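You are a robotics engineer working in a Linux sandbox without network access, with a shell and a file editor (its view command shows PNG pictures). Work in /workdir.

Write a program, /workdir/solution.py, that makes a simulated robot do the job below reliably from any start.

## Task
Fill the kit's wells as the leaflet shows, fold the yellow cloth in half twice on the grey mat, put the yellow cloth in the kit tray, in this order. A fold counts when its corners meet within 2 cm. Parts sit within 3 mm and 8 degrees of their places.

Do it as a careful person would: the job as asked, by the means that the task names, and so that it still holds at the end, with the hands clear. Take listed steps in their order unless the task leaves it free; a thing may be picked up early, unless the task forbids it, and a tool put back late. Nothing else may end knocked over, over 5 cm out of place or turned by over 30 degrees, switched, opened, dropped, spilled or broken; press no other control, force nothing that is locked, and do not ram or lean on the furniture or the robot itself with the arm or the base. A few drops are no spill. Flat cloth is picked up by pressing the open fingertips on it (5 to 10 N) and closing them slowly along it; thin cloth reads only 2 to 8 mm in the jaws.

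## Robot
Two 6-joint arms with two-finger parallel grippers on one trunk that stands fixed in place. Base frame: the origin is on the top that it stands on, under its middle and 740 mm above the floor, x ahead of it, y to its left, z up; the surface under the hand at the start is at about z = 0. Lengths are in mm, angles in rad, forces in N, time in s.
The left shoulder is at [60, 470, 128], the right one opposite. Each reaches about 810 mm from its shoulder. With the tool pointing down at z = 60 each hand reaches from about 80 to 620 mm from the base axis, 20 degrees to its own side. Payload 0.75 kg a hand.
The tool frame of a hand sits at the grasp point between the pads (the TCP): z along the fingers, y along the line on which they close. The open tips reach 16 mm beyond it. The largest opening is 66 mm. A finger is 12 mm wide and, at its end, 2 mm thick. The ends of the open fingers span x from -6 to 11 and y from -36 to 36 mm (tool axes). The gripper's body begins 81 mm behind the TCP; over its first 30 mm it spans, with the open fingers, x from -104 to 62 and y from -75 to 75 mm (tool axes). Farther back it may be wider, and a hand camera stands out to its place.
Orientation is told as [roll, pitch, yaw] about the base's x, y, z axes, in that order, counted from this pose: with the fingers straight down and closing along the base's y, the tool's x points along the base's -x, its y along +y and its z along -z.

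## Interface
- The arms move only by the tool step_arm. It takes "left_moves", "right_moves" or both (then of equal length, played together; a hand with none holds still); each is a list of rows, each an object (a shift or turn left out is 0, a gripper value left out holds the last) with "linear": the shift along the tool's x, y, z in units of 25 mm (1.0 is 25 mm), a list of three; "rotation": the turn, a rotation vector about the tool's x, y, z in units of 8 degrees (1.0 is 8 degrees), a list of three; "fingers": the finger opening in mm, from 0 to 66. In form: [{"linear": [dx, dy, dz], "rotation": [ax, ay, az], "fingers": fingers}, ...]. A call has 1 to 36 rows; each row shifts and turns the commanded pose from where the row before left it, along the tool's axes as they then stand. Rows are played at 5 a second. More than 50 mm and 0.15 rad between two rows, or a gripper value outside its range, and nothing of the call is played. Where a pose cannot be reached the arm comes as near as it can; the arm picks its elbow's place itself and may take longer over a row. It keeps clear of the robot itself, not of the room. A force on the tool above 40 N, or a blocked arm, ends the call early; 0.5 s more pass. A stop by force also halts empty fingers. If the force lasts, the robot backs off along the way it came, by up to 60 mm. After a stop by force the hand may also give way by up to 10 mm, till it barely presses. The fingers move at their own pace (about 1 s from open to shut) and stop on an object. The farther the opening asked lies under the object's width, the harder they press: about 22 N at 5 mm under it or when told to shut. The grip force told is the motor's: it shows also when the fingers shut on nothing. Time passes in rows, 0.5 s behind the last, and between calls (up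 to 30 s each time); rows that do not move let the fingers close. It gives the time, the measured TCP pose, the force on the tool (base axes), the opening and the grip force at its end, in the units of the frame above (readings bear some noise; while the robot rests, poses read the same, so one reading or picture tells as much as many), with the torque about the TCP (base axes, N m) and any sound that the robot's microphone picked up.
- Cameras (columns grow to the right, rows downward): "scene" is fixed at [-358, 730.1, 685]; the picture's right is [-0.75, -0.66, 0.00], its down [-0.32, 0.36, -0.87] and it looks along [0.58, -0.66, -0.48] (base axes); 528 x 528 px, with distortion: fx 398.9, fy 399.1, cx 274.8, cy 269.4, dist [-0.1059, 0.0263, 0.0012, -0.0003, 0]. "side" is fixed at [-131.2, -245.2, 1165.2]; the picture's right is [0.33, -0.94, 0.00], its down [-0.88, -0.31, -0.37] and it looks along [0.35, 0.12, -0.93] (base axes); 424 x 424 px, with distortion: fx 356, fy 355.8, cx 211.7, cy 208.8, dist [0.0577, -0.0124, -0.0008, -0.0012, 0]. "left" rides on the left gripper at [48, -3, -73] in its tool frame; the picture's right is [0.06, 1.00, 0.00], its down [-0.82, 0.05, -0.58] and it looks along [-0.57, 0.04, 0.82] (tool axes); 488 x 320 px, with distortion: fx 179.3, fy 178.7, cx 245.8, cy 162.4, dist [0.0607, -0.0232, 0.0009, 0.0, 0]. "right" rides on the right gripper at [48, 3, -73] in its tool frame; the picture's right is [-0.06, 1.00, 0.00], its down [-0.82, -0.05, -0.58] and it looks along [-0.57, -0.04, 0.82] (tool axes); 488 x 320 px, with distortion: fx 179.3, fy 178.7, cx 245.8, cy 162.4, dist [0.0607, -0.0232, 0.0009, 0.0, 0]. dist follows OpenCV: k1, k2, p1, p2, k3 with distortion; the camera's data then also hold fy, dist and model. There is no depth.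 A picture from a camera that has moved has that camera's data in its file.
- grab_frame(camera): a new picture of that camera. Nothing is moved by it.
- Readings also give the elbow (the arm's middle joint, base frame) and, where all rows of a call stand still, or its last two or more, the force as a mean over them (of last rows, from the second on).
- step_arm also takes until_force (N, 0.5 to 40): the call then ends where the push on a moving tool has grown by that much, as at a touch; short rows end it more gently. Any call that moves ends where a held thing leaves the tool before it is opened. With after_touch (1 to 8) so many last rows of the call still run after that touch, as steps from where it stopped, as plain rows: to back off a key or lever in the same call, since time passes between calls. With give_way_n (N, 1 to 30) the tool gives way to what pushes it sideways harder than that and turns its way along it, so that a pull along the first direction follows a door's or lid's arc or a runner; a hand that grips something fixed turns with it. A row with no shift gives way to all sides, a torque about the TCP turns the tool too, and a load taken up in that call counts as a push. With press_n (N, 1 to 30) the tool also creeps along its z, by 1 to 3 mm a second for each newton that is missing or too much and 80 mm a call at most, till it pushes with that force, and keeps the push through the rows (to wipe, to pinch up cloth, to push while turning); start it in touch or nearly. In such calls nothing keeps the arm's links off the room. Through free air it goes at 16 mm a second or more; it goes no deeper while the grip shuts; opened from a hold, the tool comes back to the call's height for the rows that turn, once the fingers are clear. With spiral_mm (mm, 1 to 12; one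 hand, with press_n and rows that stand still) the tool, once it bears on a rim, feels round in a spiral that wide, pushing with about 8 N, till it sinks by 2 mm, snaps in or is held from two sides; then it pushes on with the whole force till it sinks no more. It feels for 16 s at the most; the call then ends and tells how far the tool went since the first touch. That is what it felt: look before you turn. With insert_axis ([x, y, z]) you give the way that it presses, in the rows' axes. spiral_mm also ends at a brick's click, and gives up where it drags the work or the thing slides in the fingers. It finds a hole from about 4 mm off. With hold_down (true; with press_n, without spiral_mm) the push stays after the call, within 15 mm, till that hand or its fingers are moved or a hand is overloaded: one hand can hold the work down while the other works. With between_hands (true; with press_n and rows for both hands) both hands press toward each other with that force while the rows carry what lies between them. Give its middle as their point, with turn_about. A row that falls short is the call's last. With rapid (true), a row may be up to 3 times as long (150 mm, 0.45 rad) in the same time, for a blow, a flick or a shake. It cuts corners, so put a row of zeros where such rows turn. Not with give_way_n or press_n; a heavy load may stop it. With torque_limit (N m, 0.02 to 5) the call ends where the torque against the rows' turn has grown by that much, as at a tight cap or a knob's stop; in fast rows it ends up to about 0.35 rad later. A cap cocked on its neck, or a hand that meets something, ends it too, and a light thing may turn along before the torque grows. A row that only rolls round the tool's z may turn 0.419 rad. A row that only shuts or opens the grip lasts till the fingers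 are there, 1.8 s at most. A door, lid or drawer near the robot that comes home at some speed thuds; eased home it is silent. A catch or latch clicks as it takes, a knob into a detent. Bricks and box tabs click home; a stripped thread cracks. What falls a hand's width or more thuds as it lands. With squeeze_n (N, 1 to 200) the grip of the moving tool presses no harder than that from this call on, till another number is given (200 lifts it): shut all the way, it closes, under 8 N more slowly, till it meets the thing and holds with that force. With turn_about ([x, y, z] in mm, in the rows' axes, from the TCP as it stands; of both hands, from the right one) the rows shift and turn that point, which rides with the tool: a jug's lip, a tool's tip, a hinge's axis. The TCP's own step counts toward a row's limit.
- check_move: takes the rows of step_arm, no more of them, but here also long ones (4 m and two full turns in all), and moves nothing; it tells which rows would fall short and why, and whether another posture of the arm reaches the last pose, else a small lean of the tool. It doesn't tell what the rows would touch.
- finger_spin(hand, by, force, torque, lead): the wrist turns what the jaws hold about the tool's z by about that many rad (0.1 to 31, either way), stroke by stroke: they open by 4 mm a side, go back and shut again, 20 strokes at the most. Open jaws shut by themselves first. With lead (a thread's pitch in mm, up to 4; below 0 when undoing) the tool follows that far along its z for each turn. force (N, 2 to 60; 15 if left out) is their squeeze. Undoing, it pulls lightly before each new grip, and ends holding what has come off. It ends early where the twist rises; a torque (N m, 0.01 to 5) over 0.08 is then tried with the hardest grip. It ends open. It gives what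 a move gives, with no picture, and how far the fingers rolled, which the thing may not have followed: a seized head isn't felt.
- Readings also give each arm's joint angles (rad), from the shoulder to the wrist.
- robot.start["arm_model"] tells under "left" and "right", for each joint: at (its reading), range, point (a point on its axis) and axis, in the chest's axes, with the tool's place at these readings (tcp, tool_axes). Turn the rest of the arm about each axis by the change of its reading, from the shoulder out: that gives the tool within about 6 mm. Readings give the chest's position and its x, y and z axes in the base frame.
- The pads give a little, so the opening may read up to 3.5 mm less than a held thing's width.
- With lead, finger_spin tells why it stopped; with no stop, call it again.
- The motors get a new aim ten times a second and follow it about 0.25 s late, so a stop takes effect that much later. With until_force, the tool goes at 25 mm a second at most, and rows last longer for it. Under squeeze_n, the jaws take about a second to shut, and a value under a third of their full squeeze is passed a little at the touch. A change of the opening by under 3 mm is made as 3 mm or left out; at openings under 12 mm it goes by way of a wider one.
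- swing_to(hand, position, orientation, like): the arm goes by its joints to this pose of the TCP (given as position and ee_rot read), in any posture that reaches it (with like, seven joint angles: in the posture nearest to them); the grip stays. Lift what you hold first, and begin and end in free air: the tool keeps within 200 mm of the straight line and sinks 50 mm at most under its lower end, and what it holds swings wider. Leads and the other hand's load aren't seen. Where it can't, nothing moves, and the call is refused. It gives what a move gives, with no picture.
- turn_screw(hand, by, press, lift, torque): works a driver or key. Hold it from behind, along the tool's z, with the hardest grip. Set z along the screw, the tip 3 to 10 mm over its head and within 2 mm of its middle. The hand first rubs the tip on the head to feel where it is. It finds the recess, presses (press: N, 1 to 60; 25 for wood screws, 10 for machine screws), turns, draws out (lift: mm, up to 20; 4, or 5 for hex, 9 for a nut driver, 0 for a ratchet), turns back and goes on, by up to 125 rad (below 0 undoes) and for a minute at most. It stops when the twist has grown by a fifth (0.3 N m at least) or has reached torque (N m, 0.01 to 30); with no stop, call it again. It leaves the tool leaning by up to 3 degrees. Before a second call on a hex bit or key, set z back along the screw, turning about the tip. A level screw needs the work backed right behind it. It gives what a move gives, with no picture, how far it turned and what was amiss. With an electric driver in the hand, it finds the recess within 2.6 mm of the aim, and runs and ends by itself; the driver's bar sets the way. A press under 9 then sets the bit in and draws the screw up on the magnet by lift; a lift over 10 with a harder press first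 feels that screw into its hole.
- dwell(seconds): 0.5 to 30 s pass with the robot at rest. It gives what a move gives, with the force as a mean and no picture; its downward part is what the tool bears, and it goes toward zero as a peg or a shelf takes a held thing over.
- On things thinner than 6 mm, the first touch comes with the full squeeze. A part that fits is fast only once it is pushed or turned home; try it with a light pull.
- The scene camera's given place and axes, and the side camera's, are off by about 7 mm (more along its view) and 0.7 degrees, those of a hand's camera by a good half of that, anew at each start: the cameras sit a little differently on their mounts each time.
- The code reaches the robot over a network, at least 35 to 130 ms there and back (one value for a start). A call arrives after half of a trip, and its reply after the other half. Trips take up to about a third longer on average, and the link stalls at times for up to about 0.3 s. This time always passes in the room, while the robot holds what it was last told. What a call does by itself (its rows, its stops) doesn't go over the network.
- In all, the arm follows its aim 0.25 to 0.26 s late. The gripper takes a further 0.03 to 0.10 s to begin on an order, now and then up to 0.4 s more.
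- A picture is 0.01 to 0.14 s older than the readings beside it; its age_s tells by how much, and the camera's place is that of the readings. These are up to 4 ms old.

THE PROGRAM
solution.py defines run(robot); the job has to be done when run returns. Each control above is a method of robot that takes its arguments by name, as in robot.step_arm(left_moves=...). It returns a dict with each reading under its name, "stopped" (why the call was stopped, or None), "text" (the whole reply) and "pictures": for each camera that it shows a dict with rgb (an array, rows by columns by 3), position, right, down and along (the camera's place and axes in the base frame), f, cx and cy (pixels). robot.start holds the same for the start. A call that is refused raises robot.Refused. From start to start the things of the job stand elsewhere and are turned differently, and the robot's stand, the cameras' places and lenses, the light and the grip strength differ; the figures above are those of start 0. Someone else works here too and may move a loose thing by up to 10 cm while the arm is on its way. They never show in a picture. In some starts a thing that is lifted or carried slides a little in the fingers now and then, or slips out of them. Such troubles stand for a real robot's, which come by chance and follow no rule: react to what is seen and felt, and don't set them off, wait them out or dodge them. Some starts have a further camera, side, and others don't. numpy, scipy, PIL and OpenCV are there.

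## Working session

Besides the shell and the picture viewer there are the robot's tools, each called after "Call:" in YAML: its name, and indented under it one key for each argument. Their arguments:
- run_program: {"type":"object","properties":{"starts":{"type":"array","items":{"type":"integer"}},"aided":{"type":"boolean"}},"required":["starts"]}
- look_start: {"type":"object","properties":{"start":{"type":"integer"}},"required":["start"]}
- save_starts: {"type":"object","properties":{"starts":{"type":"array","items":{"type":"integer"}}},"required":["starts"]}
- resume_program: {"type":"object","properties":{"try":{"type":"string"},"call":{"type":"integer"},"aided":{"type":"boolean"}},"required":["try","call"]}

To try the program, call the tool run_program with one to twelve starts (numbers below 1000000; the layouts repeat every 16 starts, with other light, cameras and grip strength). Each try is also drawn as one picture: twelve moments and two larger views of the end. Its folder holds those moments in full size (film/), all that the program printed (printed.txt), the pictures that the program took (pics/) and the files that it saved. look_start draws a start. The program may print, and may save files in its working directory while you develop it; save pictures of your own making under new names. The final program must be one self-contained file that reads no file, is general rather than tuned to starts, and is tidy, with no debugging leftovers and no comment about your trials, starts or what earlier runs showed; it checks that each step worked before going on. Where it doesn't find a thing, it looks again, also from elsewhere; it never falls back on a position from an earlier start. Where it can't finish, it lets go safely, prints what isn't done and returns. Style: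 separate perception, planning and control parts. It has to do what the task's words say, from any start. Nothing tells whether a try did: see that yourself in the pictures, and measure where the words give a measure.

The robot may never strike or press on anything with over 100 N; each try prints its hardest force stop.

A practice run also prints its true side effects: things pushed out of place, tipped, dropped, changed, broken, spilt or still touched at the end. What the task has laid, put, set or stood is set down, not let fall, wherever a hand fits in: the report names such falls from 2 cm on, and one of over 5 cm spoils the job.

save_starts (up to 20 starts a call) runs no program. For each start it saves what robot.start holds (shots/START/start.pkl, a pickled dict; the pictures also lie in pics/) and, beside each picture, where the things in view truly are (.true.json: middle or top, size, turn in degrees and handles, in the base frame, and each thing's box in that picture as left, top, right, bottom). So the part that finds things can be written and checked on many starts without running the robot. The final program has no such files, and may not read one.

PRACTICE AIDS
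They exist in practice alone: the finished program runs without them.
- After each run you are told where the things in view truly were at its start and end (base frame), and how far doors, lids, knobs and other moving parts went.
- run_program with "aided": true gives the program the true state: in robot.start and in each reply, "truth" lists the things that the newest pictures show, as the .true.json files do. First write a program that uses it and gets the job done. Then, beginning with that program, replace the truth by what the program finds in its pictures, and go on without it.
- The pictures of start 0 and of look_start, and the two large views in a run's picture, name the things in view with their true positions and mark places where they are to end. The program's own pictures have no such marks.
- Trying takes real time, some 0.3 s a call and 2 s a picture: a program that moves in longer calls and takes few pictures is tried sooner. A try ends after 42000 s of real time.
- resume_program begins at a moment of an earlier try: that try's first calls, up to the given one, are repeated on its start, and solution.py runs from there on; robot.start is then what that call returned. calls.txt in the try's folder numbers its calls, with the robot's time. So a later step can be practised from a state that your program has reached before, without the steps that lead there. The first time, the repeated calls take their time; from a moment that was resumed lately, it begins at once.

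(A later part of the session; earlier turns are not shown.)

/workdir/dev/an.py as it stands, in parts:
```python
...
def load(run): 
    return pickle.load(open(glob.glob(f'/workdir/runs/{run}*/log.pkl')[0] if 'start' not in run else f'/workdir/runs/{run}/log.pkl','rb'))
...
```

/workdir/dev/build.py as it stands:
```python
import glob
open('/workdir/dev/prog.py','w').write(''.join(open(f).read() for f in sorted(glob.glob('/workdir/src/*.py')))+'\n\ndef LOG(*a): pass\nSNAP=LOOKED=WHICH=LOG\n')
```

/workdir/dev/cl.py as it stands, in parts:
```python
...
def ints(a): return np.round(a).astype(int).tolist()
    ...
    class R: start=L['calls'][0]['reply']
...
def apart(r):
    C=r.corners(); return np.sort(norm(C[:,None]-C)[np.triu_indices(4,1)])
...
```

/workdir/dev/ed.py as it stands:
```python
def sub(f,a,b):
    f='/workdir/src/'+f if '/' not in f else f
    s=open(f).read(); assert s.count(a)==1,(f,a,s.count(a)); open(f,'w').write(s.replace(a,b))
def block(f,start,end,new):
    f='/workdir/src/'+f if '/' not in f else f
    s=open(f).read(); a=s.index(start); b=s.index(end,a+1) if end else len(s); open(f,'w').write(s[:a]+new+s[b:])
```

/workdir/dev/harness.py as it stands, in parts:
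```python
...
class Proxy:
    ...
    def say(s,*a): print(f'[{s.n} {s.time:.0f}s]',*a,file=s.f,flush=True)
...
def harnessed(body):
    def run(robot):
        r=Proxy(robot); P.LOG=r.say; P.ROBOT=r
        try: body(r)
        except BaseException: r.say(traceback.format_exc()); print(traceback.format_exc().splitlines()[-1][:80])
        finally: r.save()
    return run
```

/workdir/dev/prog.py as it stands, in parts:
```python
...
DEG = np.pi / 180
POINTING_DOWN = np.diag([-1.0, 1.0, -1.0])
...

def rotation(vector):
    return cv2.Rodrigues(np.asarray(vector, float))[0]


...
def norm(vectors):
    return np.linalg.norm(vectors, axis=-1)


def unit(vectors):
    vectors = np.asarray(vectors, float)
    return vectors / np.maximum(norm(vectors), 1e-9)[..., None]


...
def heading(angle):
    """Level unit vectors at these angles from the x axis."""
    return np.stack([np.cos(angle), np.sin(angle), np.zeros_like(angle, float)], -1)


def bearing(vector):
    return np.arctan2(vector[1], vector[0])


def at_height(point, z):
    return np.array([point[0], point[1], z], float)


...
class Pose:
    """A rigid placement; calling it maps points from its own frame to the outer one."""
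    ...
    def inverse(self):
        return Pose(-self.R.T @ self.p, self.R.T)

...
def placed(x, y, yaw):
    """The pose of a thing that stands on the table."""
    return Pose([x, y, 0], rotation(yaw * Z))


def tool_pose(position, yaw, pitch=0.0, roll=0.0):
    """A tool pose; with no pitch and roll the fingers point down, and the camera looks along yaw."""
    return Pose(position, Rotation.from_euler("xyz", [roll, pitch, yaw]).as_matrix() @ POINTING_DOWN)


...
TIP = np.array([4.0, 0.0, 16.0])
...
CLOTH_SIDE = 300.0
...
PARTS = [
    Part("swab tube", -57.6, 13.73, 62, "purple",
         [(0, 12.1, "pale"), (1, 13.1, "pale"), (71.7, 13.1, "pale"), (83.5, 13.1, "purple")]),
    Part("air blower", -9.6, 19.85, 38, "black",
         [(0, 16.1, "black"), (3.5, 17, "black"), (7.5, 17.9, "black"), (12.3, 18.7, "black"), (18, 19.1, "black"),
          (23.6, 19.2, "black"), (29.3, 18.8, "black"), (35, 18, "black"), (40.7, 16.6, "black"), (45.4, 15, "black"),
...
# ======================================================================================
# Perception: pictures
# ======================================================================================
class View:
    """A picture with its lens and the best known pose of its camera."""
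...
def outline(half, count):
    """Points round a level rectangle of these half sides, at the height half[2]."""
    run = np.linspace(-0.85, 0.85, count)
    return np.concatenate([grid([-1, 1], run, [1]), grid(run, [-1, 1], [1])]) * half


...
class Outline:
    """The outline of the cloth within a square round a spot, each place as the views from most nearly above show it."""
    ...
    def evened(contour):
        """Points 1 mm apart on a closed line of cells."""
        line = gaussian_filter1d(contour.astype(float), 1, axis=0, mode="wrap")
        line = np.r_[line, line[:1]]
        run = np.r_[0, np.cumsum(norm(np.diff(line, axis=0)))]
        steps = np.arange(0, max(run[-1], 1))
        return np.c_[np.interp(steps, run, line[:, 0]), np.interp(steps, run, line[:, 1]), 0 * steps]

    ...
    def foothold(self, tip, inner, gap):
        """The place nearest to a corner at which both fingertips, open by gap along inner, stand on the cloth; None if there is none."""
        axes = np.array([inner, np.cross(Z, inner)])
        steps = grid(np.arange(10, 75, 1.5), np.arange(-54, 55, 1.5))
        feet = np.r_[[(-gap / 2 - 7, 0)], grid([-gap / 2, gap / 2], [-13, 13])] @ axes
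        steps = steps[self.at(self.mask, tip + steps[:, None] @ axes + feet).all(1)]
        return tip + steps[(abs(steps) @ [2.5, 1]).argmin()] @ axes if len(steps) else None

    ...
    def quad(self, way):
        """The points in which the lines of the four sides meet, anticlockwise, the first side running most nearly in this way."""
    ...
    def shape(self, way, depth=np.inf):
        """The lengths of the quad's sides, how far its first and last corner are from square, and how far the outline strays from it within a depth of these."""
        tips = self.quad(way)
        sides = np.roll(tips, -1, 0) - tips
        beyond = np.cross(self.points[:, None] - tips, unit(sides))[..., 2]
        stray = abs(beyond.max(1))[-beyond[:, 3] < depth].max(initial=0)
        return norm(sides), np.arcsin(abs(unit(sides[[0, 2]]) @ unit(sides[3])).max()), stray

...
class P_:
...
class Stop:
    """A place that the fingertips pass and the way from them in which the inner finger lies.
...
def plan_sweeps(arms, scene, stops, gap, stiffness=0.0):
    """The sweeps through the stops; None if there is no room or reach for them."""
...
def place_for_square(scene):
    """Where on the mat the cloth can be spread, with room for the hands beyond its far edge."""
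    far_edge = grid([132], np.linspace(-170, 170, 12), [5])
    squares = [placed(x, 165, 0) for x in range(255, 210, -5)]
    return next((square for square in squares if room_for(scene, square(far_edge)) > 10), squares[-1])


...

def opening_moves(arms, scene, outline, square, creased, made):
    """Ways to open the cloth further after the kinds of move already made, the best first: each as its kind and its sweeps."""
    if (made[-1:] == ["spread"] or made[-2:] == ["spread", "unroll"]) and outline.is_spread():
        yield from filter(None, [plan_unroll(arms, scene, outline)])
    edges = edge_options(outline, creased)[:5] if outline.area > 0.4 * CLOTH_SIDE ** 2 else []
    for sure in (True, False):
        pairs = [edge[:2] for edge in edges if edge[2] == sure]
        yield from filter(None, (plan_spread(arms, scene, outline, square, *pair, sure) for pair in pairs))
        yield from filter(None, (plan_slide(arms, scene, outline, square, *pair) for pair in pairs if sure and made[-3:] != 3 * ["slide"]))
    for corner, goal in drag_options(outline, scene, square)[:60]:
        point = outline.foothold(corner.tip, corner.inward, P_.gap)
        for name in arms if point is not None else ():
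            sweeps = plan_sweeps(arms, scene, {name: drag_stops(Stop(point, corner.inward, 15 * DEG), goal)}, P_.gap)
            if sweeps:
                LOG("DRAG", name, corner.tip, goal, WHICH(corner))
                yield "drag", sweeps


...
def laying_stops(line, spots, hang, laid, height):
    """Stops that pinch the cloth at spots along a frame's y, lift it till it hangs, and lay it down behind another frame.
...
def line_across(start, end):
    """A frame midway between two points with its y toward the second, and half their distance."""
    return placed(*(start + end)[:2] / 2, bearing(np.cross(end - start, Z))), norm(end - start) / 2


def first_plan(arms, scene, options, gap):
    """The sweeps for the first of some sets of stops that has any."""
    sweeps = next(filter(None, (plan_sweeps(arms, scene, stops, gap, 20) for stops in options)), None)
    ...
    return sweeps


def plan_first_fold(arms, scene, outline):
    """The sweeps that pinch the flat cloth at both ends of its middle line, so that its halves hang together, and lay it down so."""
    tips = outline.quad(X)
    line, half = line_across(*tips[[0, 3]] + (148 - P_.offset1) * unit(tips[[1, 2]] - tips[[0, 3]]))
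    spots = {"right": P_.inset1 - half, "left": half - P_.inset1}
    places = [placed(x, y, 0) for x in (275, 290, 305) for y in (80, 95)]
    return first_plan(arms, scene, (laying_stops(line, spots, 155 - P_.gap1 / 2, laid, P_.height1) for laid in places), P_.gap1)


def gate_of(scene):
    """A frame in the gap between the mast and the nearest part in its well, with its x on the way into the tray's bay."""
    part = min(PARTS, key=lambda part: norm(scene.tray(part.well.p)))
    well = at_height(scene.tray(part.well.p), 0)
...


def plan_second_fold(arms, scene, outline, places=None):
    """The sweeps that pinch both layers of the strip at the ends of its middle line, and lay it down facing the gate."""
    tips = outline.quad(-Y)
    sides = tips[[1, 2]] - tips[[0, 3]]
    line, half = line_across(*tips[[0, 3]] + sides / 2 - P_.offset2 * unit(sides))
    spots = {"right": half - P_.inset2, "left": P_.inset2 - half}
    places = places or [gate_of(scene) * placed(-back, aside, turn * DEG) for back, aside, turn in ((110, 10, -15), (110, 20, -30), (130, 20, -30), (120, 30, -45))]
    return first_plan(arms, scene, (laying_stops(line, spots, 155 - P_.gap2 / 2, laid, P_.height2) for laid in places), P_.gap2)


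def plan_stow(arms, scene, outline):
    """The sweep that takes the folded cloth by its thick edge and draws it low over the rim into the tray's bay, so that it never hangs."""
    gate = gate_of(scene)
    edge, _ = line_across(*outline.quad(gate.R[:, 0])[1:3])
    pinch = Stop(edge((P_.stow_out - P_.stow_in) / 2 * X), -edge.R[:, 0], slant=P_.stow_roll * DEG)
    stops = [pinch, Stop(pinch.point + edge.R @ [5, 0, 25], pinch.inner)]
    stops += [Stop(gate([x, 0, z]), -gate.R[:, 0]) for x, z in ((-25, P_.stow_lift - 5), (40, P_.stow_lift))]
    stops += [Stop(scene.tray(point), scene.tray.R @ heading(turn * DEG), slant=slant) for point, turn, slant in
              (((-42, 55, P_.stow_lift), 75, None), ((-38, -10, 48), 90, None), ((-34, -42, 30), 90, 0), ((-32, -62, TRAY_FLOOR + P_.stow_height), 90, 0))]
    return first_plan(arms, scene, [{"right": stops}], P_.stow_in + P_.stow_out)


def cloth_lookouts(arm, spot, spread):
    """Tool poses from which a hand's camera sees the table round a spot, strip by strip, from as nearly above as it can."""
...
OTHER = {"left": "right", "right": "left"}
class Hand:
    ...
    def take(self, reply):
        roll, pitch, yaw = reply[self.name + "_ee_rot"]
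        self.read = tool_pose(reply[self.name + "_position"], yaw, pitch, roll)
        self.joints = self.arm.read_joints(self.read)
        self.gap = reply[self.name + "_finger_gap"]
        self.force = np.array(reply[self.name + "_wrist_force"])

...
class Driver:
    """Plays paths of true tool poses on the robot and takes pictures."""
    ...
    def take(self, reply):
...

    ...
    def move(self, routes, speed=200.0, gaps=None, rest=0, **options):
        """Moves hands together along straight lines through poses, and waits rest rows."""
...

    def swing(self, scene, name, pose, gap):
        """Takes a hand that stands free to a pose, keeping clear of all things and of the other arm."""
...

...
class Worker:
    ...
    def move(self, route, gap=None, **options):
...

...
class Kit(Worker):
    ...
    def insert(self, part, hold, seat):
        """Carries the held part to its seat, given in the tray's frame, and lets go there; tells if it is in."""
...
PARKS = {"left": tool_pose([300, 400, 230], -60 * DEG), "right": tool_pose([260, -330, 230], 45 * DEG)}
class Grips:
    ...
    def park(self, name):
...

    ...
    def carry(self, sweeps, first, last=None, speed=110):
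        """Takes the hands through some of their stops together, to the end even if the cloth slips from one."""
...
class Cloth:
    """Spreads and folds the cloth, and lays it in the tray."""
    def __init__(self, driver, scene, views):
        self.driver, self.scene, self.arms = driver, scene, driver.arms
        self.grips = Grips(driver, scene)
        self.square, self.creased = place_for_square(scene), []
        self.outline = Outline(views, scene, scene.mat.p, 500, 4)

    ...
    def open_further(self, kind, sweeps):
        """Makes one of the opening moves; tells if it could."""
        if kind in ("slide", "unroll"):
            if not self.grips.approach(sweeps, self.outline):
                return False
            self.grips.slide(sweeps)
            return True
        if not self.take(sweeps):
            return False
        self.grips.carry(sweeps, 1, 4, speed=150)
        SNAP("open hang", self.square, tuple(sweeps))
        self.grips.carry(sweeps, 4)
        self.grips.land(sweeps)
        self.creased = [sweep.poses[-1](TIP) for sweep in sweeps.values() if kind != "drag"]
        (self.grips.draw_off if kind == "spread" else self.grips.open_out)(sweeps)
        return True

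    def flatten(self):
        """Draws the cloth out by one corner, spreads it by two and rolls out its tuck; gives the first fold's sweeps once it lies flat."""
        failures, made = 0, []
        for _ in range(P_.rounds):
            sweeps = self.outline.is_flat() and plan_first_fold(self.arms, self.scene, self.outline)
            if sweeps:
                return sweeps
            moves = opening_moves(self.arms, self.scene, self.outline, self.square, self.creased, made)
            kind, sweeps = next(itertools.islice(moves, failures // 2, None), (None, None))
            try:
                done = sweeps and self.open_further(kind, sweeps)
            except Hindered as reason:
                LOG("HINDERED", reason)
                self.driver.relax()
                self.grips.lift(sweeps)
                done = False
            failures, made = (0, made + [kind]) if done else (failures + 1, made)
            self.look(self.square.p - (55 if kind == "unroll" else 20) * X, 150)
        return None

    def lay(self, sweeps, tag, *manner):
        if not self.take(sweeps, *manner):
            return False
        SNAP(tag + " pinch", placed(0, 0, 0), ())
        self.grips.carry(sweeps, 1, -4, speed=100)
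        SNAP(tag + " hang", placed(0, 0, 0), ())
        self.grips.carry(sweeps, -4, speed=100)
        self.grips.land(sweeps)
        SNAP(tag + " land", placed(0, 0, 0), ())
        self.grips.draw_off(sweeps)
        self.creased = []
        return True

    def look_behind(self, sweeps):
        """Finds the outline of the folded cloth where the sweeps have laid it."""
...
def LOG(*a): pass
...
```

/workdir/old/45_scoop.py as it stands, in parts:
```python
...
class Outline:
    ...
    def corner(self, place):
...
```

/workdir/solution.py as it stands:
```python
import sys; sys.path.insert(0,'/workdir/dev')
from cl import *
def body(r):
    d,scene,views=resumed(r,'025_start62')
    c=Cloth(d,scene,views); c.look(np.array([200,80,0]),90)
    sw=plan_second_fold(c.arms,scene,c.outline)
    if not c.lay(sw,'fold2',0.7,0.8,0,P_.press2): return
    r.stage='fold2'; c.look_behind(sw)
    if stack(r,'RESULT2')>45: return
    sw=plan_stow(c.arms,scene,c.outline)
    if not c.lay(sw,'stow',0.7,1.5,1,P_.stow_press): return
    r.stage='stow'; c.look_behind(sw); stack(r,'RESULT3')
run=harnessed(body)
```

```bash
cd /workdir && cat > /tmp/e.py <<'E'
import sys; sys.path.insert(0,'/workdir/dev')
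from ed import *
f='55_cloth_plans.py'
sub(f,'''    places = [placed(x, y, 0) for x in (275, 290, 305) for y in (80, 95)]
''','''    places = [placed(x, y, -37 * DEG) * Pose(50 * X) for x, y in ((210, 112), (212, 124), (198, 112), (200, 126), (225, 124))]
''')
block(f,'def plan_second_fold','def plan_stow','''def plan_second_fold(arms, scene, outline):
    """The sweeps that pinch both layers of the strip at the ends of its middle line, and lay it down facing the gate."""
    tips = outline.quad(gate_of(scene).R[:, 0])
    sides = tips[[1, 2]] - tips[[0, 3]]
    line, half = line_across(*tips[[0, 3]] + sides / 2 - P_.offset2 * unit(sides))
    spots = {"right": half - P_.inset2, "left": P_.inset2 - half}
    places = [placed(x, y, yaw * DEG) for x, y, yaw in ((182, 58, -128), (190, 55, -135), (172, 72, -135), (195, 70, -128), (172, 58, -150))]
    return first_plan(arms, scene, (laying_stops(line, spots, 155 - P_.gap2 / 2, laid, P_.height2) for laid in places), P_.gap2)


''')
sub(f,'''def opening_moves(arms, scene, outline, square, creased, made):
    """Ways to open the cloth further after the kinds of move already made, the best first: each as its kind and its sweeps."""
''','''def plan_hang(arms, scene, outline, square, corner):
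    """The sweep that lifts the cloth by a corner till its folds fall open, and lays it out again; None if there is none."""
    point, goal, back = outline.foothold(corner.tip, corner.inward, P_.gap), square([135, 135, 0]), heading(-135 * DEG)
    if point is None:
        return None
    pinch = Stop(point, corner.inward, 15 * DEG)
    stops = [pinch, Stop(point + 70 * Z, corner.inward, 20 * DEG), Stop(goal + 290 * back + 335 * Z, back, 40 * DEG),
             Stop(goal + 220 * back + 240 * Z, back, 20 * DEG), Stop(goal - 10 * back + 35 * Z, back), Stop(goal + 25 * back + P_.height * Z, back)]
    sweeps = plan_sweeps(arms, scene, {"left": stops}, P_.gap)
    LOG("HANG", corner.tip, WHICH(corner), bool(sweeps))
    return sweeps and ("hang", sweeps)


def opening_moves(arms, scene, outline, square, creased, made, loose):
    """Ways to open the cloth further after the kinds of move already made, the best first: each as its kind and its sweeps.

    If the cloth lies folded, loose is where its corners should be.
    """
    if loose is not None or (outline.area < 0.62 * CLOTH_SIDE ** 2 and len(made) >= 3 and "hang" not in made[-3:]):
        corners = sorted(outline.corners(), key=lambda corner: -corner.merit if loose is None else norm(corner.tip - loose))
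        yield from filter(None, (plan_hang(arms, scene, outline, square, corner) for corner in corners))
''')
f='84_cloth.py'
sub(f,'''        if not self.take(sweeps):
            return False
        self.grips.carry(sweeps, 1, 4''','''        if not self.take(sweeps, 0.7, 2.0, 0, 1 if kind == "hang" else 6):
            return False
        self.grips.carry(sweeps, 1, 4''')
sub(f,'''if kind != "drag"]''','''if len(sweeps) == 2]
        self.loose = None''')
sub(f,'''self.square, self.creased = place_for_square(scene), []''','''self.square, self.creased, self.loose = place_for_square(scene), [], None''')
sub(f,'''self.creased, made)''','''self.creased, made, self.loose)''')
sub(f,'''        self.creased = []
        return True

    def look_behind''','''        self.creased = []
        return True

    def look_behind''')
E
python3 /tmp/e.py && python3 dev/build.py && cat > exps/032.py <<'E'
import sys; sys.path.insert(0,'/workdir/dev')
from cl import *
def measures(r,c,tag,laid):
    s,sk,st=c.outline.shape(laid.R[:,0]); q=c.outline.quad(laid.R[:,0]); C=laid.inverse()(r.off(r.corners()))
    r.say(tag,'pairs',ints(apart(r)),'C',ints(C),'sides',np.round(s,1).tolist(),round(sk/DEG,1),round(st,1),'quad',ints(laid.inverse()(q)[:,:2]))
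def laid_of(sw):
    end,way=(np.mean([s.poses[i](TIP) for s in sw.values()],0) for i in (-1,-2)); return placed(*end[:2],bearing(end-way))
def body(r,first=parts_first):
    d,scene,views=first(r)
    c=Cloth(d,scene,views); look=c.look
    def capped(*a,**kw):
        look(*a,**kw)
        if r.time>CAP and r.stage=='open': raise TimeUp
    c.look=capped
    try:
        c.look(c.outline.centre,130)
        for trial in range(5):
            r.stage='open'; sw=c.flatten()
            if not sw: continue
            r.say('FLAT'); r.stage='fold1'
            if not c.lay(sw,'fold1',0.7,0.8,0,6): c.look(c.outline.centre,150); continue
            c.look_behind(sw); laid=laid_of(sw); measures(r,c,'RESULT1',laid); c.loose=laid([-125,148,0])
            if apart(r)[1]>30: continue
            r.stage='fold2'
            for _ in range(2):
                sw=plan_second_fold(c.arms,scene,c.outline)
                if c.lay(sw,'fold2',3.4,0.8,0,P_.press2): break
                c.look(c.outline.centre,90)
            else: continue
            c.look_behind(sw); laid=laid_of(sw); measures(r,c,'RESULT2',laid); c.loose=laid([-125,-74,0])
            if apart(r)[-1]>45: continue
            r.stage='stow'
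            for _ in range(2):
                sw=plan_stow(c.arms,scene,c.outline)
                if c.lay(sw,'stow',0.7,1.5,1,P_.stow_press): break
                c.look(c.outline.centre,90)
            else: continue
            c.look_behind(sw); measures(r,c,'RESULT3',laid_of(sw)); return
    except TimeUp: r.say('time up')
CAP=640
run=harnessed(body)
E
cat > dev/mock.py <<'E'
"""kinematic stand-in for the robot, to find exceptions without a sim"""
import sys,pickle,copy; sys.path.insert(0,'/workdir/dev')
import numpy as np
import prog as P
from prog import *
class Mock:
    class Refused(Exception): pass
    def __init__(s,start):
        s.start=start; s.t=0; s.pose={}; s.gap={}; s.mount={}
        for n in ('left','right'):
            r,p,y=start[n+'_ee_rot']; s.pose[n]=tool_pose(start[n+'_position'],y,p,r); s.gap[n]=66.; s.mount[n]=s.pose[n].inverse()*View(start['pictures'][n]).read_pose
    def reply(s):
        d=dict(time=s.t,stopped=None,text='')
        for n,p in s.pose.items():
            d.update({n+'_position':p.p.tolist(),n+'_ee_rot':Rotation.from_matrix(p.R@POINTING_DOWN).as_euler('xyz').tolist(),n+'_finger_gap':max(s.gap[n],5.),n+'_wrist_force':[0,0,0]})
        return d
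    def step_arm(s,**kw):
        for n in s.pose:
            rows=kw.get(n+'_moves',[]); assert len(rows)<=36
            for row in rows:
                l,a=np.array(row.get('linear',[0,0,0]))*25,np.array(row.get('rotation',[0,0,0]))*8*DEG; assert norm(l)<=50 and norm(a)<=.15
                s.pose[n]=s.pose[n]*Pose(l,rotation(a)); s.gap[n]=row.get('fingers',s.gap[n])
        s.t+=.5+.2*max(len(kw.get(n+'_moves',[])) for n in s.pose); return s.reply()
    def swing_to(s,hand,position,orientation): s.pose[hand]=tool_pose(position,*orientation[::-1]); return s.reply()
    def dwell(s,seconds): return s.reply()
    def grab_frame(s,camera):
        pic=dict(s.start['pictures'][camera])
        if camera in s.pose:
            c=s.pose[camera]*s.mount[camera]; pic.update(position=c.p.tolist(),right=c.R[:,0].tolist(),down=c.R[:,1].tolist(),along=c.R[:,2].tolist())
        return dict(s.reply(),pictures={camera:pic})
def outline_of(pose,hx,hy):
    o=Outline.__new__(Outline); o.origin=at_height(pose.p,1.5)-[400,400,0]; tips=pose([[-hx,-hy,0],[hx,-hy,0],[hx,hy,0],[-hx,hy,0]])
    o.mask=cv2.fillPoly(np.zeros((800,800),np.uint8),[np.int32(np.rint((tips-o.origin)[:,:2]))],1); c=cv2.findContours(o.mask,cv2.RETR_EXTERNAL,cv2.CHAIN_APPROX_NONE)[0][0]
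    o.area=cv2.contourArea(c); o.centre=pose.p; o.points=o.origin*[1,1,0]+o.evened(c[::-1,0]); o.sure=np.ones(len(o.points),bool); o.has_moved=lambda v: False
    return o
E
cat > /tmp/dry.py <<'E'
import sys; sys.path.insert(0,'/workdir/dev')
from mock import *
import time
np.set_printoptions(precision=1,suppress=True,linewidth=200)
P.LOG=lambda *a: a[0] in ('touch','pinched','landed','slid') or print('   ',*[str(x).replace('array','') for x in a])
S=pickle.load(open('/workdir/dev/scenes.pkl','rb'))
for k in map(int,sys.argv[1:]):
    arms,sc=S[k]; sc.parts={p:sc.tray*p.well for p in PARTS}; m=Mock(pickle.load(open(f'/workdir/shots/{k}/start.pkl','rb'))); d=Driver(m); t=time.time()
    for n,h in d.hands.items(): h.arm=d.arms[n]=arms[n]
    d.move(PARKS); c=Cloth(d,sc,[d.look('left')]); nxt=[]
    def look(spot,spread,name='left'):
        c.grips.park(OTHER[name])
        for pose in cloth_lookouts(c.arms[name],spot,spread): d.swing(sc,name,pose,66)
        c.outline=nxt.pop(0)
    c.look=look; sq=c.square
    c.outline=outline_of(sq*Pose([-15,0,0]),130,148); nxt+=[outline_of(sq*Pose([-15,0,0]),130,148),outline_of(sq*Pose([-55,20,0]),148,148)]
    sw=c.flatten(); print(k,'flat',m.t)
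    def laid_of(sw):
        end,way=(np.mean([s.poses[i](TIP) for s in sw.values()],0) for i in (-1,-2)); return placed(*end[:2],bearing(end-way))
    laid=laid_of(sw); nxt.append(outline_of(laid*Pose(-54*X),74,148)); print(c.lay(sw,'f1',.7,.8,0,6)); c.look_behind(sw)
    print('reopen',next(opening_moves(c.arms,sc,c.outline,sq,[],[],laid([-125,148,0])))[0])
    sw=plan_second_fold(c.arms,sc,c.outline); laid=laid_of(sw); nxt.append(outline_of(laid*Pose(-50*X),74,74)); print(c.lay(sw,'f2',.7,.8,0,6)); c.look_behind(sw)
    kind,h=next(opening_moves(c.arms,sc,c.outline,sq,[],[],laid([-125,-74,0]))); print('reopen',kind)
    sw=plan_stow(c.arms,sc,c.outline); nxt.append(c.outline); print(c.lay(sw,'st',.7,1.5,1,5)); c.look_behind(sw); print(c.open_further(kind,h),m.t,time.time()-t)
E
(python3 /tmp/dry.py 2 > /tmp/a.txt 2>&1 & python3 /tmp/dry.py 8 > /tmp/b.txt 2>&1; wait); cut -c1-220 /tmp/a.txt /tmp/b.txt
```

```text
    SPREAD 1 True -49 ('right', 'left') [(([364.8,  17.7]), None), (([364.7, 312.6]), None)]
    UNROLL [-60.  20.   0.]
    PLAN (-48, {'right': (([173.5, -19.5,   7. ]), ([   0.,    0., -100.]), ([   0.,    0., -100.])), 'left': (([326.4, 183.3,   7. ]), ([   0.,    0., -100.]), ([  7.,  10., -99.]))})
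2 flat 64.29999999999998
True
    HANG [236.4 276.5   0. ] None True
reopen hang
    PLAN (-62, {'right': (([225.3,  24.2,   9. ]), ([-19.,  15., -97.]), ([-19.,  15., -97.])), 'left': (([138.7,  91.8,   9. ]), ([ 19., -15., -97.]), ([ 19., -15., -97.]))})
True
    HANG [199.4 200.5   0. ] None True
reopen hang
    PLAN (-16, {'right': (([  89.9, -282.1,   14. ]), ([   4.,    6., -100.]), ([   0.,    0., -100.]))})
True
True 206.79999999999995 8.84010934829712
    SPREAD 1 True -56 ('right', 'left') [(([344.8,  17.7]), None), (([344.7, 312.6]), None)]
    UNROLL [-60.  40.   0.]
    PLAN (-72, {'right': (([173.5, -19.5,   7. ]), ([   0.,    0., -100.]), ([  7.,  10., -99.])), 'left': (([326.4, 183.3,   7. ]), ([ -0.,  12., -99.]), ([ 22.,  29., -93.]))})
8 flat 61.099999999999994
True
    HANG [236.4 276.5   0. ] None True
reopen hang
    PLAN (-64, {'right': (([225.3,  24.2,   9. ]), ([-19.,  15., -97.]), ([-19.,  15., -97.])), 'left': (([138.7,  91.8,   9. ]), ([ 19., -15., -97.]), ([ 19., -15., -97.]))})
True
    HANG [199.4 200.5   0. ] None True
reopen hang
    PLAN (-16, {'right': (([  41.6, -282.3,   14. ]), ([   4.,    6., -100.]), ([   0.,    0., -100.]))})
True
True 204.0 9.669852018356323
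```

```bash
cd /workdir && cp exps/032.py solution.py && cp /tmp/dry.py dev/dry.py
```

```text
(no output)
```

Call:
run_program:
  starts: [65,66,67,68,69,70,71,72,73]
  aided: true

```text
start 65: the program ran to its end; ended at 690 s after 420 calls; force stops 0; side effects: none; picture: runs/032_start65/film.png
truly, at the start (base frame, mm): swab tube middle [222.0, -388.0, 42.0], turned 154.0 degrees; air blower middle [341.0, -320.0, 49.0], turned 7.0 degrees; dust brush middle [396.0, -107.0, 35.0], turned -61.0 degrees; spray bottle middle [252.0, -461.0, 51.0], turned 87.0 degrees; putty jar middle [422.0, -440.0, 23.0], turned -50.0 degrees; yellow cloth middle [159.0, 97.0, 20.0], its own corners [[88.0, 152.0, 15.0], [149.0, 95.0, 1.0], [111.0, 55.0, 19.0], [198.0, 194.0, 2.0]], 26% lying open; grey mat top [272.0, -70.0, 0.0], turned -90.0 degrees; kit tray top [93.0, -220.0, 4.0], turned -90.0 degrees; scrap tray middle [237.0, 685.0, 12.0], turned -90.0 degrees; kit tray middle [125.0, -220.0, 15.0], turned -90.0 degrees; leaflet middle [436.0, 860.0, 133.0], turned -90.0 degrees
truly, at the end (base frame, mm): swab tube middle [226.0, -278.0, 46.0], turned 169.0 degrees; air blower middle [225.0, -230.0, 53.0], turned 37.0 degrees; dust brush middle [225.0, -320.0, 39.0], turned -46.0 degrees; spray bottle middle [225.0, -121.0, 55.0], turned 144.0 degrees; putty jar middle [227.0, -174.0, 27.0], turned 10.0 degrees; yellow cloth middle [288.0, 156.0, 3.0], its own corners [[369.0, 310.0, 1.0], [382.0, 17.0, 4.0], [189.0, 1.0, 1.0], [173.0, 294.0, 1.0]], 78% lying open; grey mat top [272.0, -70.0, 0.0], turned -90.0 degrees; kit tray top [93.0, -220.0, 4.0], turned -90.0 degrees; kit tray middle [125.0, -220.0, 15.0], turned -90.0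 degrees; leaflet middle [526.0, -70.0, 133.0], turned -90.0 degrees

start 66: the program ran to its end; ended at 671 s after 432 calls; force stops 0; side effects: none; picture: runs/032_start66/film.png
truly, at the start (base frame, mm): swab tube middle [318.0, -190.0, 42.0], turned 9.0 degrees; air blower middle [322.0, -406.0, 49.0], turned 173.0 degrees; dust brush middle [314.0, -60.0, 35.0], turned -148.0 degrees; spray bottle middle [508.0, -360.0, 51.0], turned 13.0 degrees; putty jar middle [343.0, -321.0, 23.0], turned -48.0 degrees; yellow cloth middle [225.0, 87.0, 22.0], its own corners [[141.0, 137.0, 5.0], [207.0, 84.0, 1.0], [187.0, 32.0, 9.0], [271.0, 189.0, 1.0]], 26% lying open; grey mat top [272.0, -70.0, 0.0], turned -90.0 degrees; kit tray top [93.0, -220.0, 4.0], turned -90.0 degrees; leaflet middle [494.0, 34.0, 133.0], turned -93.0 degrees; kit tray middle [125.0, -220.0, 15.0], turned -90.0 degrees
truly, at the end (base frame, mm): swab tube middle [225.0, -278.0, 46.0], turned 9.0 degrees; air blower middle [225.0, -230.0, 53.0], turned -143.0 degrees; dust brush middle [226.0, -320.0, 39.0], turned -178.0 degrees; spray bottle middle [226.0, -121.0, 55.0], turned 57.0 degrees; putty jar middle [226.0, -175.0, 27.0], turned -89.0 degrees; yellow cloth middle [316.0, 213.0, 13.0], its own corners [[189.0, 107.0, 1.0], [212.0, 196.0, 1.0], [411.0, 305.0, 9.0], [352.0, 244.0, 1.0]], 38% lying open; grey mat top [272.0, -70.0, 0.0], turned -90.0 degrees; kit tray top [93.0, -220.0, 4.0], turned -90.0 degrees; leaflet middle [494.0, 34.0, 133.0], turned -93.0 degrees; kit tray middle [125.0, -220.0, 15.0], turned -90.0 degrees

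start 67: the program ran to its end; ended at 461 s after 319 calls; force stops 0; side effects: none; picture: runs/032_start67/film.png
truly, at the start (base frame, mm): swab tube middle [306.0, 11.0, 42.0], turned -102.0 degrees; air blower middle [336.0, -263.0, 49.0], turned 91.0 degrees; dust brush middle [398.0, -360.0, 35.0], turned -177.0 degrees; spray bottle middle [311.0, -344.0, 51.0], turned -143.0 degrees; putty jar middle [416.0, -433.0, 23.0], turned -75.0 degrees; yellow cloth middle [233.0, 100.0, 22.0], its own corners [[152.0, 150.0, 5.0], [220.0, 94.0, 1.0], [197.0, 60.0, 22.0], [280.0, 206.0, 1.0]], 24% lying open; grey mat top [272.0, -70.0, 0.0], turned -90.0 degrees; kit tray top [93.0, -220.0, 4.0], turned -90.0 degrees; kit tray middle [125.0, -220.0, 15.0], turned -90.0 degrees; scrap tray middle [237.0, 685.0, 12.0], turned -90.0 degrees; leaflet middle [527.0, -95.0, 133.0], turned -91.0 degrees; leaflet middle [436.0, 860.0, 133.0], turned -90.0 degrees
truly, at the end (base frame, mm): swab tube middle [224.0, -280.0, 46.0], turned -117.0 degrees; air blower middle [226.0, -231.0, 53.0], turned 105.0 degrees; dust brush middle [224.0, -321.0, 39.0], turned -162.0 degrees; spray bottle middle [226.0, -124.0, 55.0], turned -98.0 degrees; putty jar middle [225.0, -177.0, 27.0], turned -16.0 degrees; yellow cloth middle [85.0, -229.0, 8.0], its own corners [[-4.0, -196.0, 10.0], [12.0, -159.0, 5.0], [19.0, -141.0, 5.0], [18.0, -174.0, 18.0]], 30% lying open; grey mat top [272.0, -70.0, 0.0], turned -90.0 degrees; kit tray top [93.0, -221.0, 4.0], turned -90.0 degrees; kit tray middle [125.0, -221.0, 15.0], turned -90.0 degrees; scrap tray middle [237.0, 685.0, 12.0], turned -90.0 degrees; new charging board middle [107.0, 700.0, 15.0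], turned -90.0 degrees; parts board middle [107.0, 700.0, 7.0], turned -90.0 degrees

start 68: the program ran to its end; ended at 515 s after 329 calls; force stops 0; side effects: none; picture: runs/032_start68/film.png
truly, at the start (base frame, mm): swab tube middle [264.0, -8.0, 42.0], turned 162.0 degrees; air blower middle [323.0, -110.0, 49.0], turned -92.0 degrees; dust brush middle [325.0, -4.0, 35.0], turned -9.0 degrees; spray bottle middle [334.0, -186.0, 51.0], turned 121.0 degrees; putty jar middle [325.0, -302.0, 23.0], turned 23.0 degrees; yellow cloth middle [151.0, 102.0, 20.0], its own corners [[68.0, 150.0, 6.0], [132.0, 86.0, 1.0], [170.0, -30.0, 27.0], [228.0, 200.0, 1.0]], 31% lying open; grey mat top [272.0, -70.0, 0.0], turned -90.0 degrees; kit tray top [93.0, -220.0, 4.0], turned -90.0 degrees; leaflet middle [500.0, -136.0, 133.0], turned -92.0 degrees; kit tray middle [125.0, -220.0, 15.0], turned -90.0 degrees
truly, at the end (base frame, mm): swab tube middle [226.0, -278.0, 46.0], turned 148.0 degrees; air blower middle [225.0, -230.0, 53.0], turned -92.0 degrees; dust brush middle [225.0, -320.0, 39.0], turned -39.0 degrees; spray bottle middle [226.0, -121.0, 55.0], turned 136.0 degrees; putty jar middle [226.0, -175.0, 27.0], turned 54.0 degrees; yellow cloth middle [96.0, -228.0, 9.0], its own corners [[14.0, -188.0, 13.0], [29.0, -155.0, 5.0], [31.0, -135.0, 5.0], [26.0, -165.0, 8.0]], 29% lying open; grey mat top [272.0, -70.0, 0.0], turned -90.0 degrees; kit tray top [93.0, -220.0, 4.0], turned -90.0 degrees; kit tray middle [125.0, -220.0, 15.0], turned -90.0 degrees; scrap tray middle [237.0, 685.0, 12.0], turned -90.0 degrees; parts board middle [107.0, 700.0, 7.0], turned -90.0 degrees; leaflet middle [500.0, -136.0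, 133.0], turned -92.0 degrees

start 69: the program ran to its end; ended at 645 s after 409 calls; force stops 0; side effects: none; picture: runs/032_start69/film.png
truly, at the start (base frame, mm): swab tube middle [354.0, -346.0, 42.0], turned 5.0 degrees; air blower middle [310.0, -440.0, 49.0], turned -113.0 degrees; dust brush middle [347.0, -68.0, 35.0], turned -154.0 degrees; spray bottle middle [374.0, -245.0, 51.0], turned -150.0 degrees; putty jar middle [298.0, -242.0, 23.0], turned -179.0 degrees; yellow cloth middle [220.0, 62.0, 23.0], its own corners [[167.0, 145.0, 7.0], [204.0, 58.0, 1.0], [152.0, 38.0, 1.0], [315.0, 104.0, 1.0]], 23% lying open; grey mat top [272.0, -70.0, 0.0], turned -90.0 degrees; kit tray top [93.0, -220.0, 4.0], turned -90.0 degrees; scrap tray middle [237.0, 685.0, 12.0], turned -90.0 degrees; kit tray middle [125.0, -220.0, 15.0], turned -90.0 degrees; leaflet middle [524.0, -128.0, 133.0], turned -93.0 degrees; leaflet middle [436.0, 860.0, 133.0], turned -90.0 degrees; new charging board middle [107.0, 700.0, 15.0], turned -90.0 degrees
truly, at the end (base frame, mm): swab tube middle [226.0, -278.0, 46.0], turned 35.0 degrees; air blower middle [225.0, -230.0, 53.0], turned -68.0 degrees; dust brush middle [226.0, -320.0, 39.0], turned -168.0 degrees; spray bottle middle [226.0, -122.0, 55.0], turned -121.0 degrees; putty jar middle [226.0, -175.0, 27.0], turned 121.0 degrees; yellow cloth middle [391.0, 50.0, 12.0], its own corners [[313.0, -94.0, 1.0], [318.0, 11.0, 15.0], [464.0, 209.0, 8.0], [412.0, -5.0, 1.0]], 31% lying open; grey mat top [272.0, -70.0, 0.0], turned -90.0 degrees; kit tray top [93.0, -220.0, 4.0], turned -90.0 degrees; kit tray middle [125.0, -220.0, 15.0], turned -90.0 degrees; leaflet middle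 [524.0, -128.0, 133.0], turned -93.0 degrees

start 70: the program ran to its end; ended at 667 s after 419 calls; force stops 0; side effects: none; picture: runs/032_start70/film.png
truly, at the start (base frame, mm): swab tube middle [247.0, -26.0, 42.0], turned 55.0 degrees; air blower middle [333.0, -232.0, 49.0], turned -8.0 degrees; dust brush middle [361.0, -5.0, 35.0], turned 151.0 degrees; spray bottle middle [268.0, -422.0, 51.0], turned -173.0 degrees; putty jar middle [376.0, -393.0, 23.0], turned -88.0 degrees; yellow cloth middle [208.0, 52.0, 21.0], its own corners [[151.0, 126.0, 6.0], [201.0, 50.0, 1.0], [159.0, 36.0, 39.0], [279.0, 141.0, 1.0]], 26% lying open; grey mat top [272.0, -70.0, 0.0], turned -90.0 degrees; kit tray top [93.0, -220.0, 4.0], turned -90.0 degrees; scrap tray middle [237.0, 685.0, 12.0], turned -90.0 degrees; kit tray middle [125.0, -220.0, 15.0], turned -90.0 degrees; leaflet middle [436.0, 860.0, 133.0], turned -90.0 degrees; new charging board middle [107.0, 700.0, 15.0], turned -90.0 degrees; leaflet middle [526.0, -70.0, 133.0], turned -90.0 degrees; parts board middle [107.0, 700.0, 7.0], turned -90.0 degrees
truly, at the end (base frame, mm): swab tube middle [225.0, -278.0, 46.0], turned 40.0 degrees; air blower middle [225.0, -230.0, 53.0], turned 7.0 degrees; dust brush middle [226.0, -319.0, 39.0], turned 121.0 degrees; spray bottle middle [226.0, -122.0, 55.0], turned -127.0 degrees; putty jar middle [226.0, -174.0, 27.0], turned -42.0 degrees; yellow cloth middle [205.0, 116.0, 11.0], its own corners [[248.0, -21.0, 16.0], [232.0, 58.0, 6.0], [152.0, 293.0, 10.0], [340.0, 160.0, 4.0]], 43% lying open; grey mat top [272.0, -70.0, 0.0], turned -90.0 degrees; kit tray top [93.0, -220.0, 4.0], turned -90.0 degrees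; kit tray middle [125.0, -220.0, 15.0], turned -90.0 degrees; leaflet middle [526.0, -70.0, 133.0], turned -90.0 degrees

start 71: the program ran to its end; ended at 646 s after 365 calls; force stops 0; side effects: none; picture: runs/032_start71/film.png
truly, at the start (base frame, mm): swab tube middle [296.0, -67.0, 42.0], turned -47.0 degrees; air blower middle [362.0, -46.0, 49.0], turned -31.0 degrees; dust brush middle [352.0, -259.0, 35.0], turned -70.0 degrees; spray bottle middle [447.0, -370.0, 51.0], turned 78.0 degrees; putty jar middle [334.0, -174.0, 23.0], turned 36.0 degrees; yellow cloth middle [201.0, 108.0, 19.0], its own corners [[154.0, 202.0, 27.0], [191.0, 116.0, 1.0], [152.0, 33.0, 15.0], [283.0, 182.0, 1.0]], 31% lying open; grey mat top [272.0, -70.0, 0.0], turned -90.0 degrees; kit tray top [93.0, -220.0, 4.0], turned -90.0 degrees; leaflet middle [526.0, -93.0, 133.0], turned -90.0 degrees; kit tray middle [125.0, -220.0, 15.0], turned -90.0 degrees
truly, at the end (base frame, mm): swab tube middle [227.0, -278.0, 46.0], turned -62.0 degrees; air blower middle [227.0, -230.0, 53.0], turned -30.0 degrees; dust brush middle [227.0, -319.0, 39.0], turned -70.0 degrees; spray bottle middle [225.0, -122.0, 55.0], turned 123.0 degrees; putty jar middle [226.0, -174.0, 27.0], turned 51.0 degrees; yellow cloth middle [179.0, 56.0, 12.0], its own corners [[181.0, -48.0, 1.0], [65.0, 16.0, 1.0], [151.0, 73.0, 1.0], [287.0, 194.0, 1.0]], 44% lying open; grey mat top [272.0, -70.0, 0.0], turned -90.0 degrees; kit tray top [93.0, -220.0, 4.0], turned -90.0 degrees; kit tray middle [125.0, -220.0, 15.0], turned -90.0 degrees; leaflet middle [526.0, -93.0, 133.0], turned -90.0 degrees

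start 72: the program ran to its end; ended at 659 s after 412 calls; force stops 0; side effects: none; picture: runs/032_start72/film.png
truly, at the start (base frame, mm): swab tube middle [286.0, -36.0, 42.0], turned 13.0 degrees; air blower middle [366.0, -389.0, 49.0], turned -4.0 degrees; dust brush middle [224.0, -36.0, 35.0], turned 114.0 degrees; spray bottle middle [278.0, -337.0, 51.0], turned 106.0 degrees; putty jar middle [311.0, -190.0, 23.0], turned 74.0 degrees; yellow cloth middle [176.0, 66.0, 20.0], its own corners [[96.0, 117.0, 1.0], [166.0, 70.0, 1.0], [130.0, 17.0, 16.0], [233.0, 173.0, 1.0]], 26% lying open; grey mat top [222.0, -70.0, 0.0], turned -90.0 degrees; kit tray top [43.0, -220.0, 4.0], turned -90.0 degrees; leaflet middle [476.0, -70.0, 133.0], turned -90.0 degrees; kit tray middle [75.0, -220.0, 15.0], turned -90.0 degrees
truly, at the end (base frame, mm): swab tube middle [177.0, -278.0, 46.0], turned 13.0 degrees; air blower middle [176.0, -230.0, 53.0], turned 57.0 degrees; dust brush middle [175.0, -319.0, 39.0], turned 82.0 degrees; spray bottle middle [176.0, -121.0, 55.0], turned 150.0 degrees; putty jar middle [175.0, -174.0, 27.0], turned 90.0 degrees; yellow cloth middle [170.0, 96.0, 6.0], its own corners [[286.0, 248.0, 7.0], [60.0, 208.0, 4.0], [55.0, -43.0, 2.0], [322.0, 4.0, 1.0]], 75% lying open; grey mat top [222.0, -70.0, 0.0], turned -90.0 degrees; kit tray top [43.0, -220.0, 4.0], turned -90.0 degrees; leaflet middle [476.0, -70.0, 133.0], turned -90.0 degrees; kit tray middle [75.0, -220.0, 15.0], turned -90.0 degrees

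start 73: the program ran to its end; ended at 653 s after 417 calls; force stops 0; side effects: none; picture: runs/032_start73/film.png
truly, at the start (base frame, mm): swab tube middle [353.0, -131.0, 42.0], turned 37.0 degrees; air blower middle [362.0, -301.0, 49.0], turned -117.0 degrees; dust brush middle [324.0, -407.0, 35.0], turned 98.0 degrees; spray bottle middle [355.0, 51.0, 51.0], turned -41.0 degrees; putty jar middle [282.0, -474.0, 23.0], turned -63.0 degrees; yellow cloth middle [197.0, 106.0, 20.0], its own corners [[131.0, 180.0, 4.0], [184.0, 104.0, 1.0], [154.0, 90.0, 33.0], [279.0, 196.0, 1.0]], 25% lying open; grey mat top [272.0, -70.0, 0.0], turned -90.0 degrees; kit tray top [93.0, -220.0, 4.0], turned -90.0 degrees; leaflet middle [511.0, -96.0, 133.0], turned -92.0 degrees; kit tray middle [125.0, -220.0, 15.0], turned -90.0 degrees
truly, at the end (base frame, mm): swab tube middle [226.0, -278.0, 46.0], turned 36.0 degrees; air blower middle [226.0, -230.0, 53.0], turned -162.0 degrees; dust brush middle [227.0, -320.0, 39.0], turned 129.0 degrees; spray bottle middle [226.0, -122.0, 55.0], turned -41.0 degrees; putty jar middle [227.0, -175.0, 27.0], turned -3.0 degrees; yellow cloth middle [201.0, 156.0, 7.0], its own corners [[195.0, 326.0, 1.0], [279.0, 125.0, 1.0], [164.0, -38.0, 9.0], [324.0, 168.0, 3.0]], 43% lying open; grey mat top [272.0, -70.0, 0.0], turned -90.0 degrees; kit tray top [93.0, -220.0, 4.0], turned -90.0 degrees; kit tray middle [125.0, -220.0, 15.0], turned -90.0 degrees; leaflet middle [511.0, -96.0, 133.0], turned -92.0 degrees
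```

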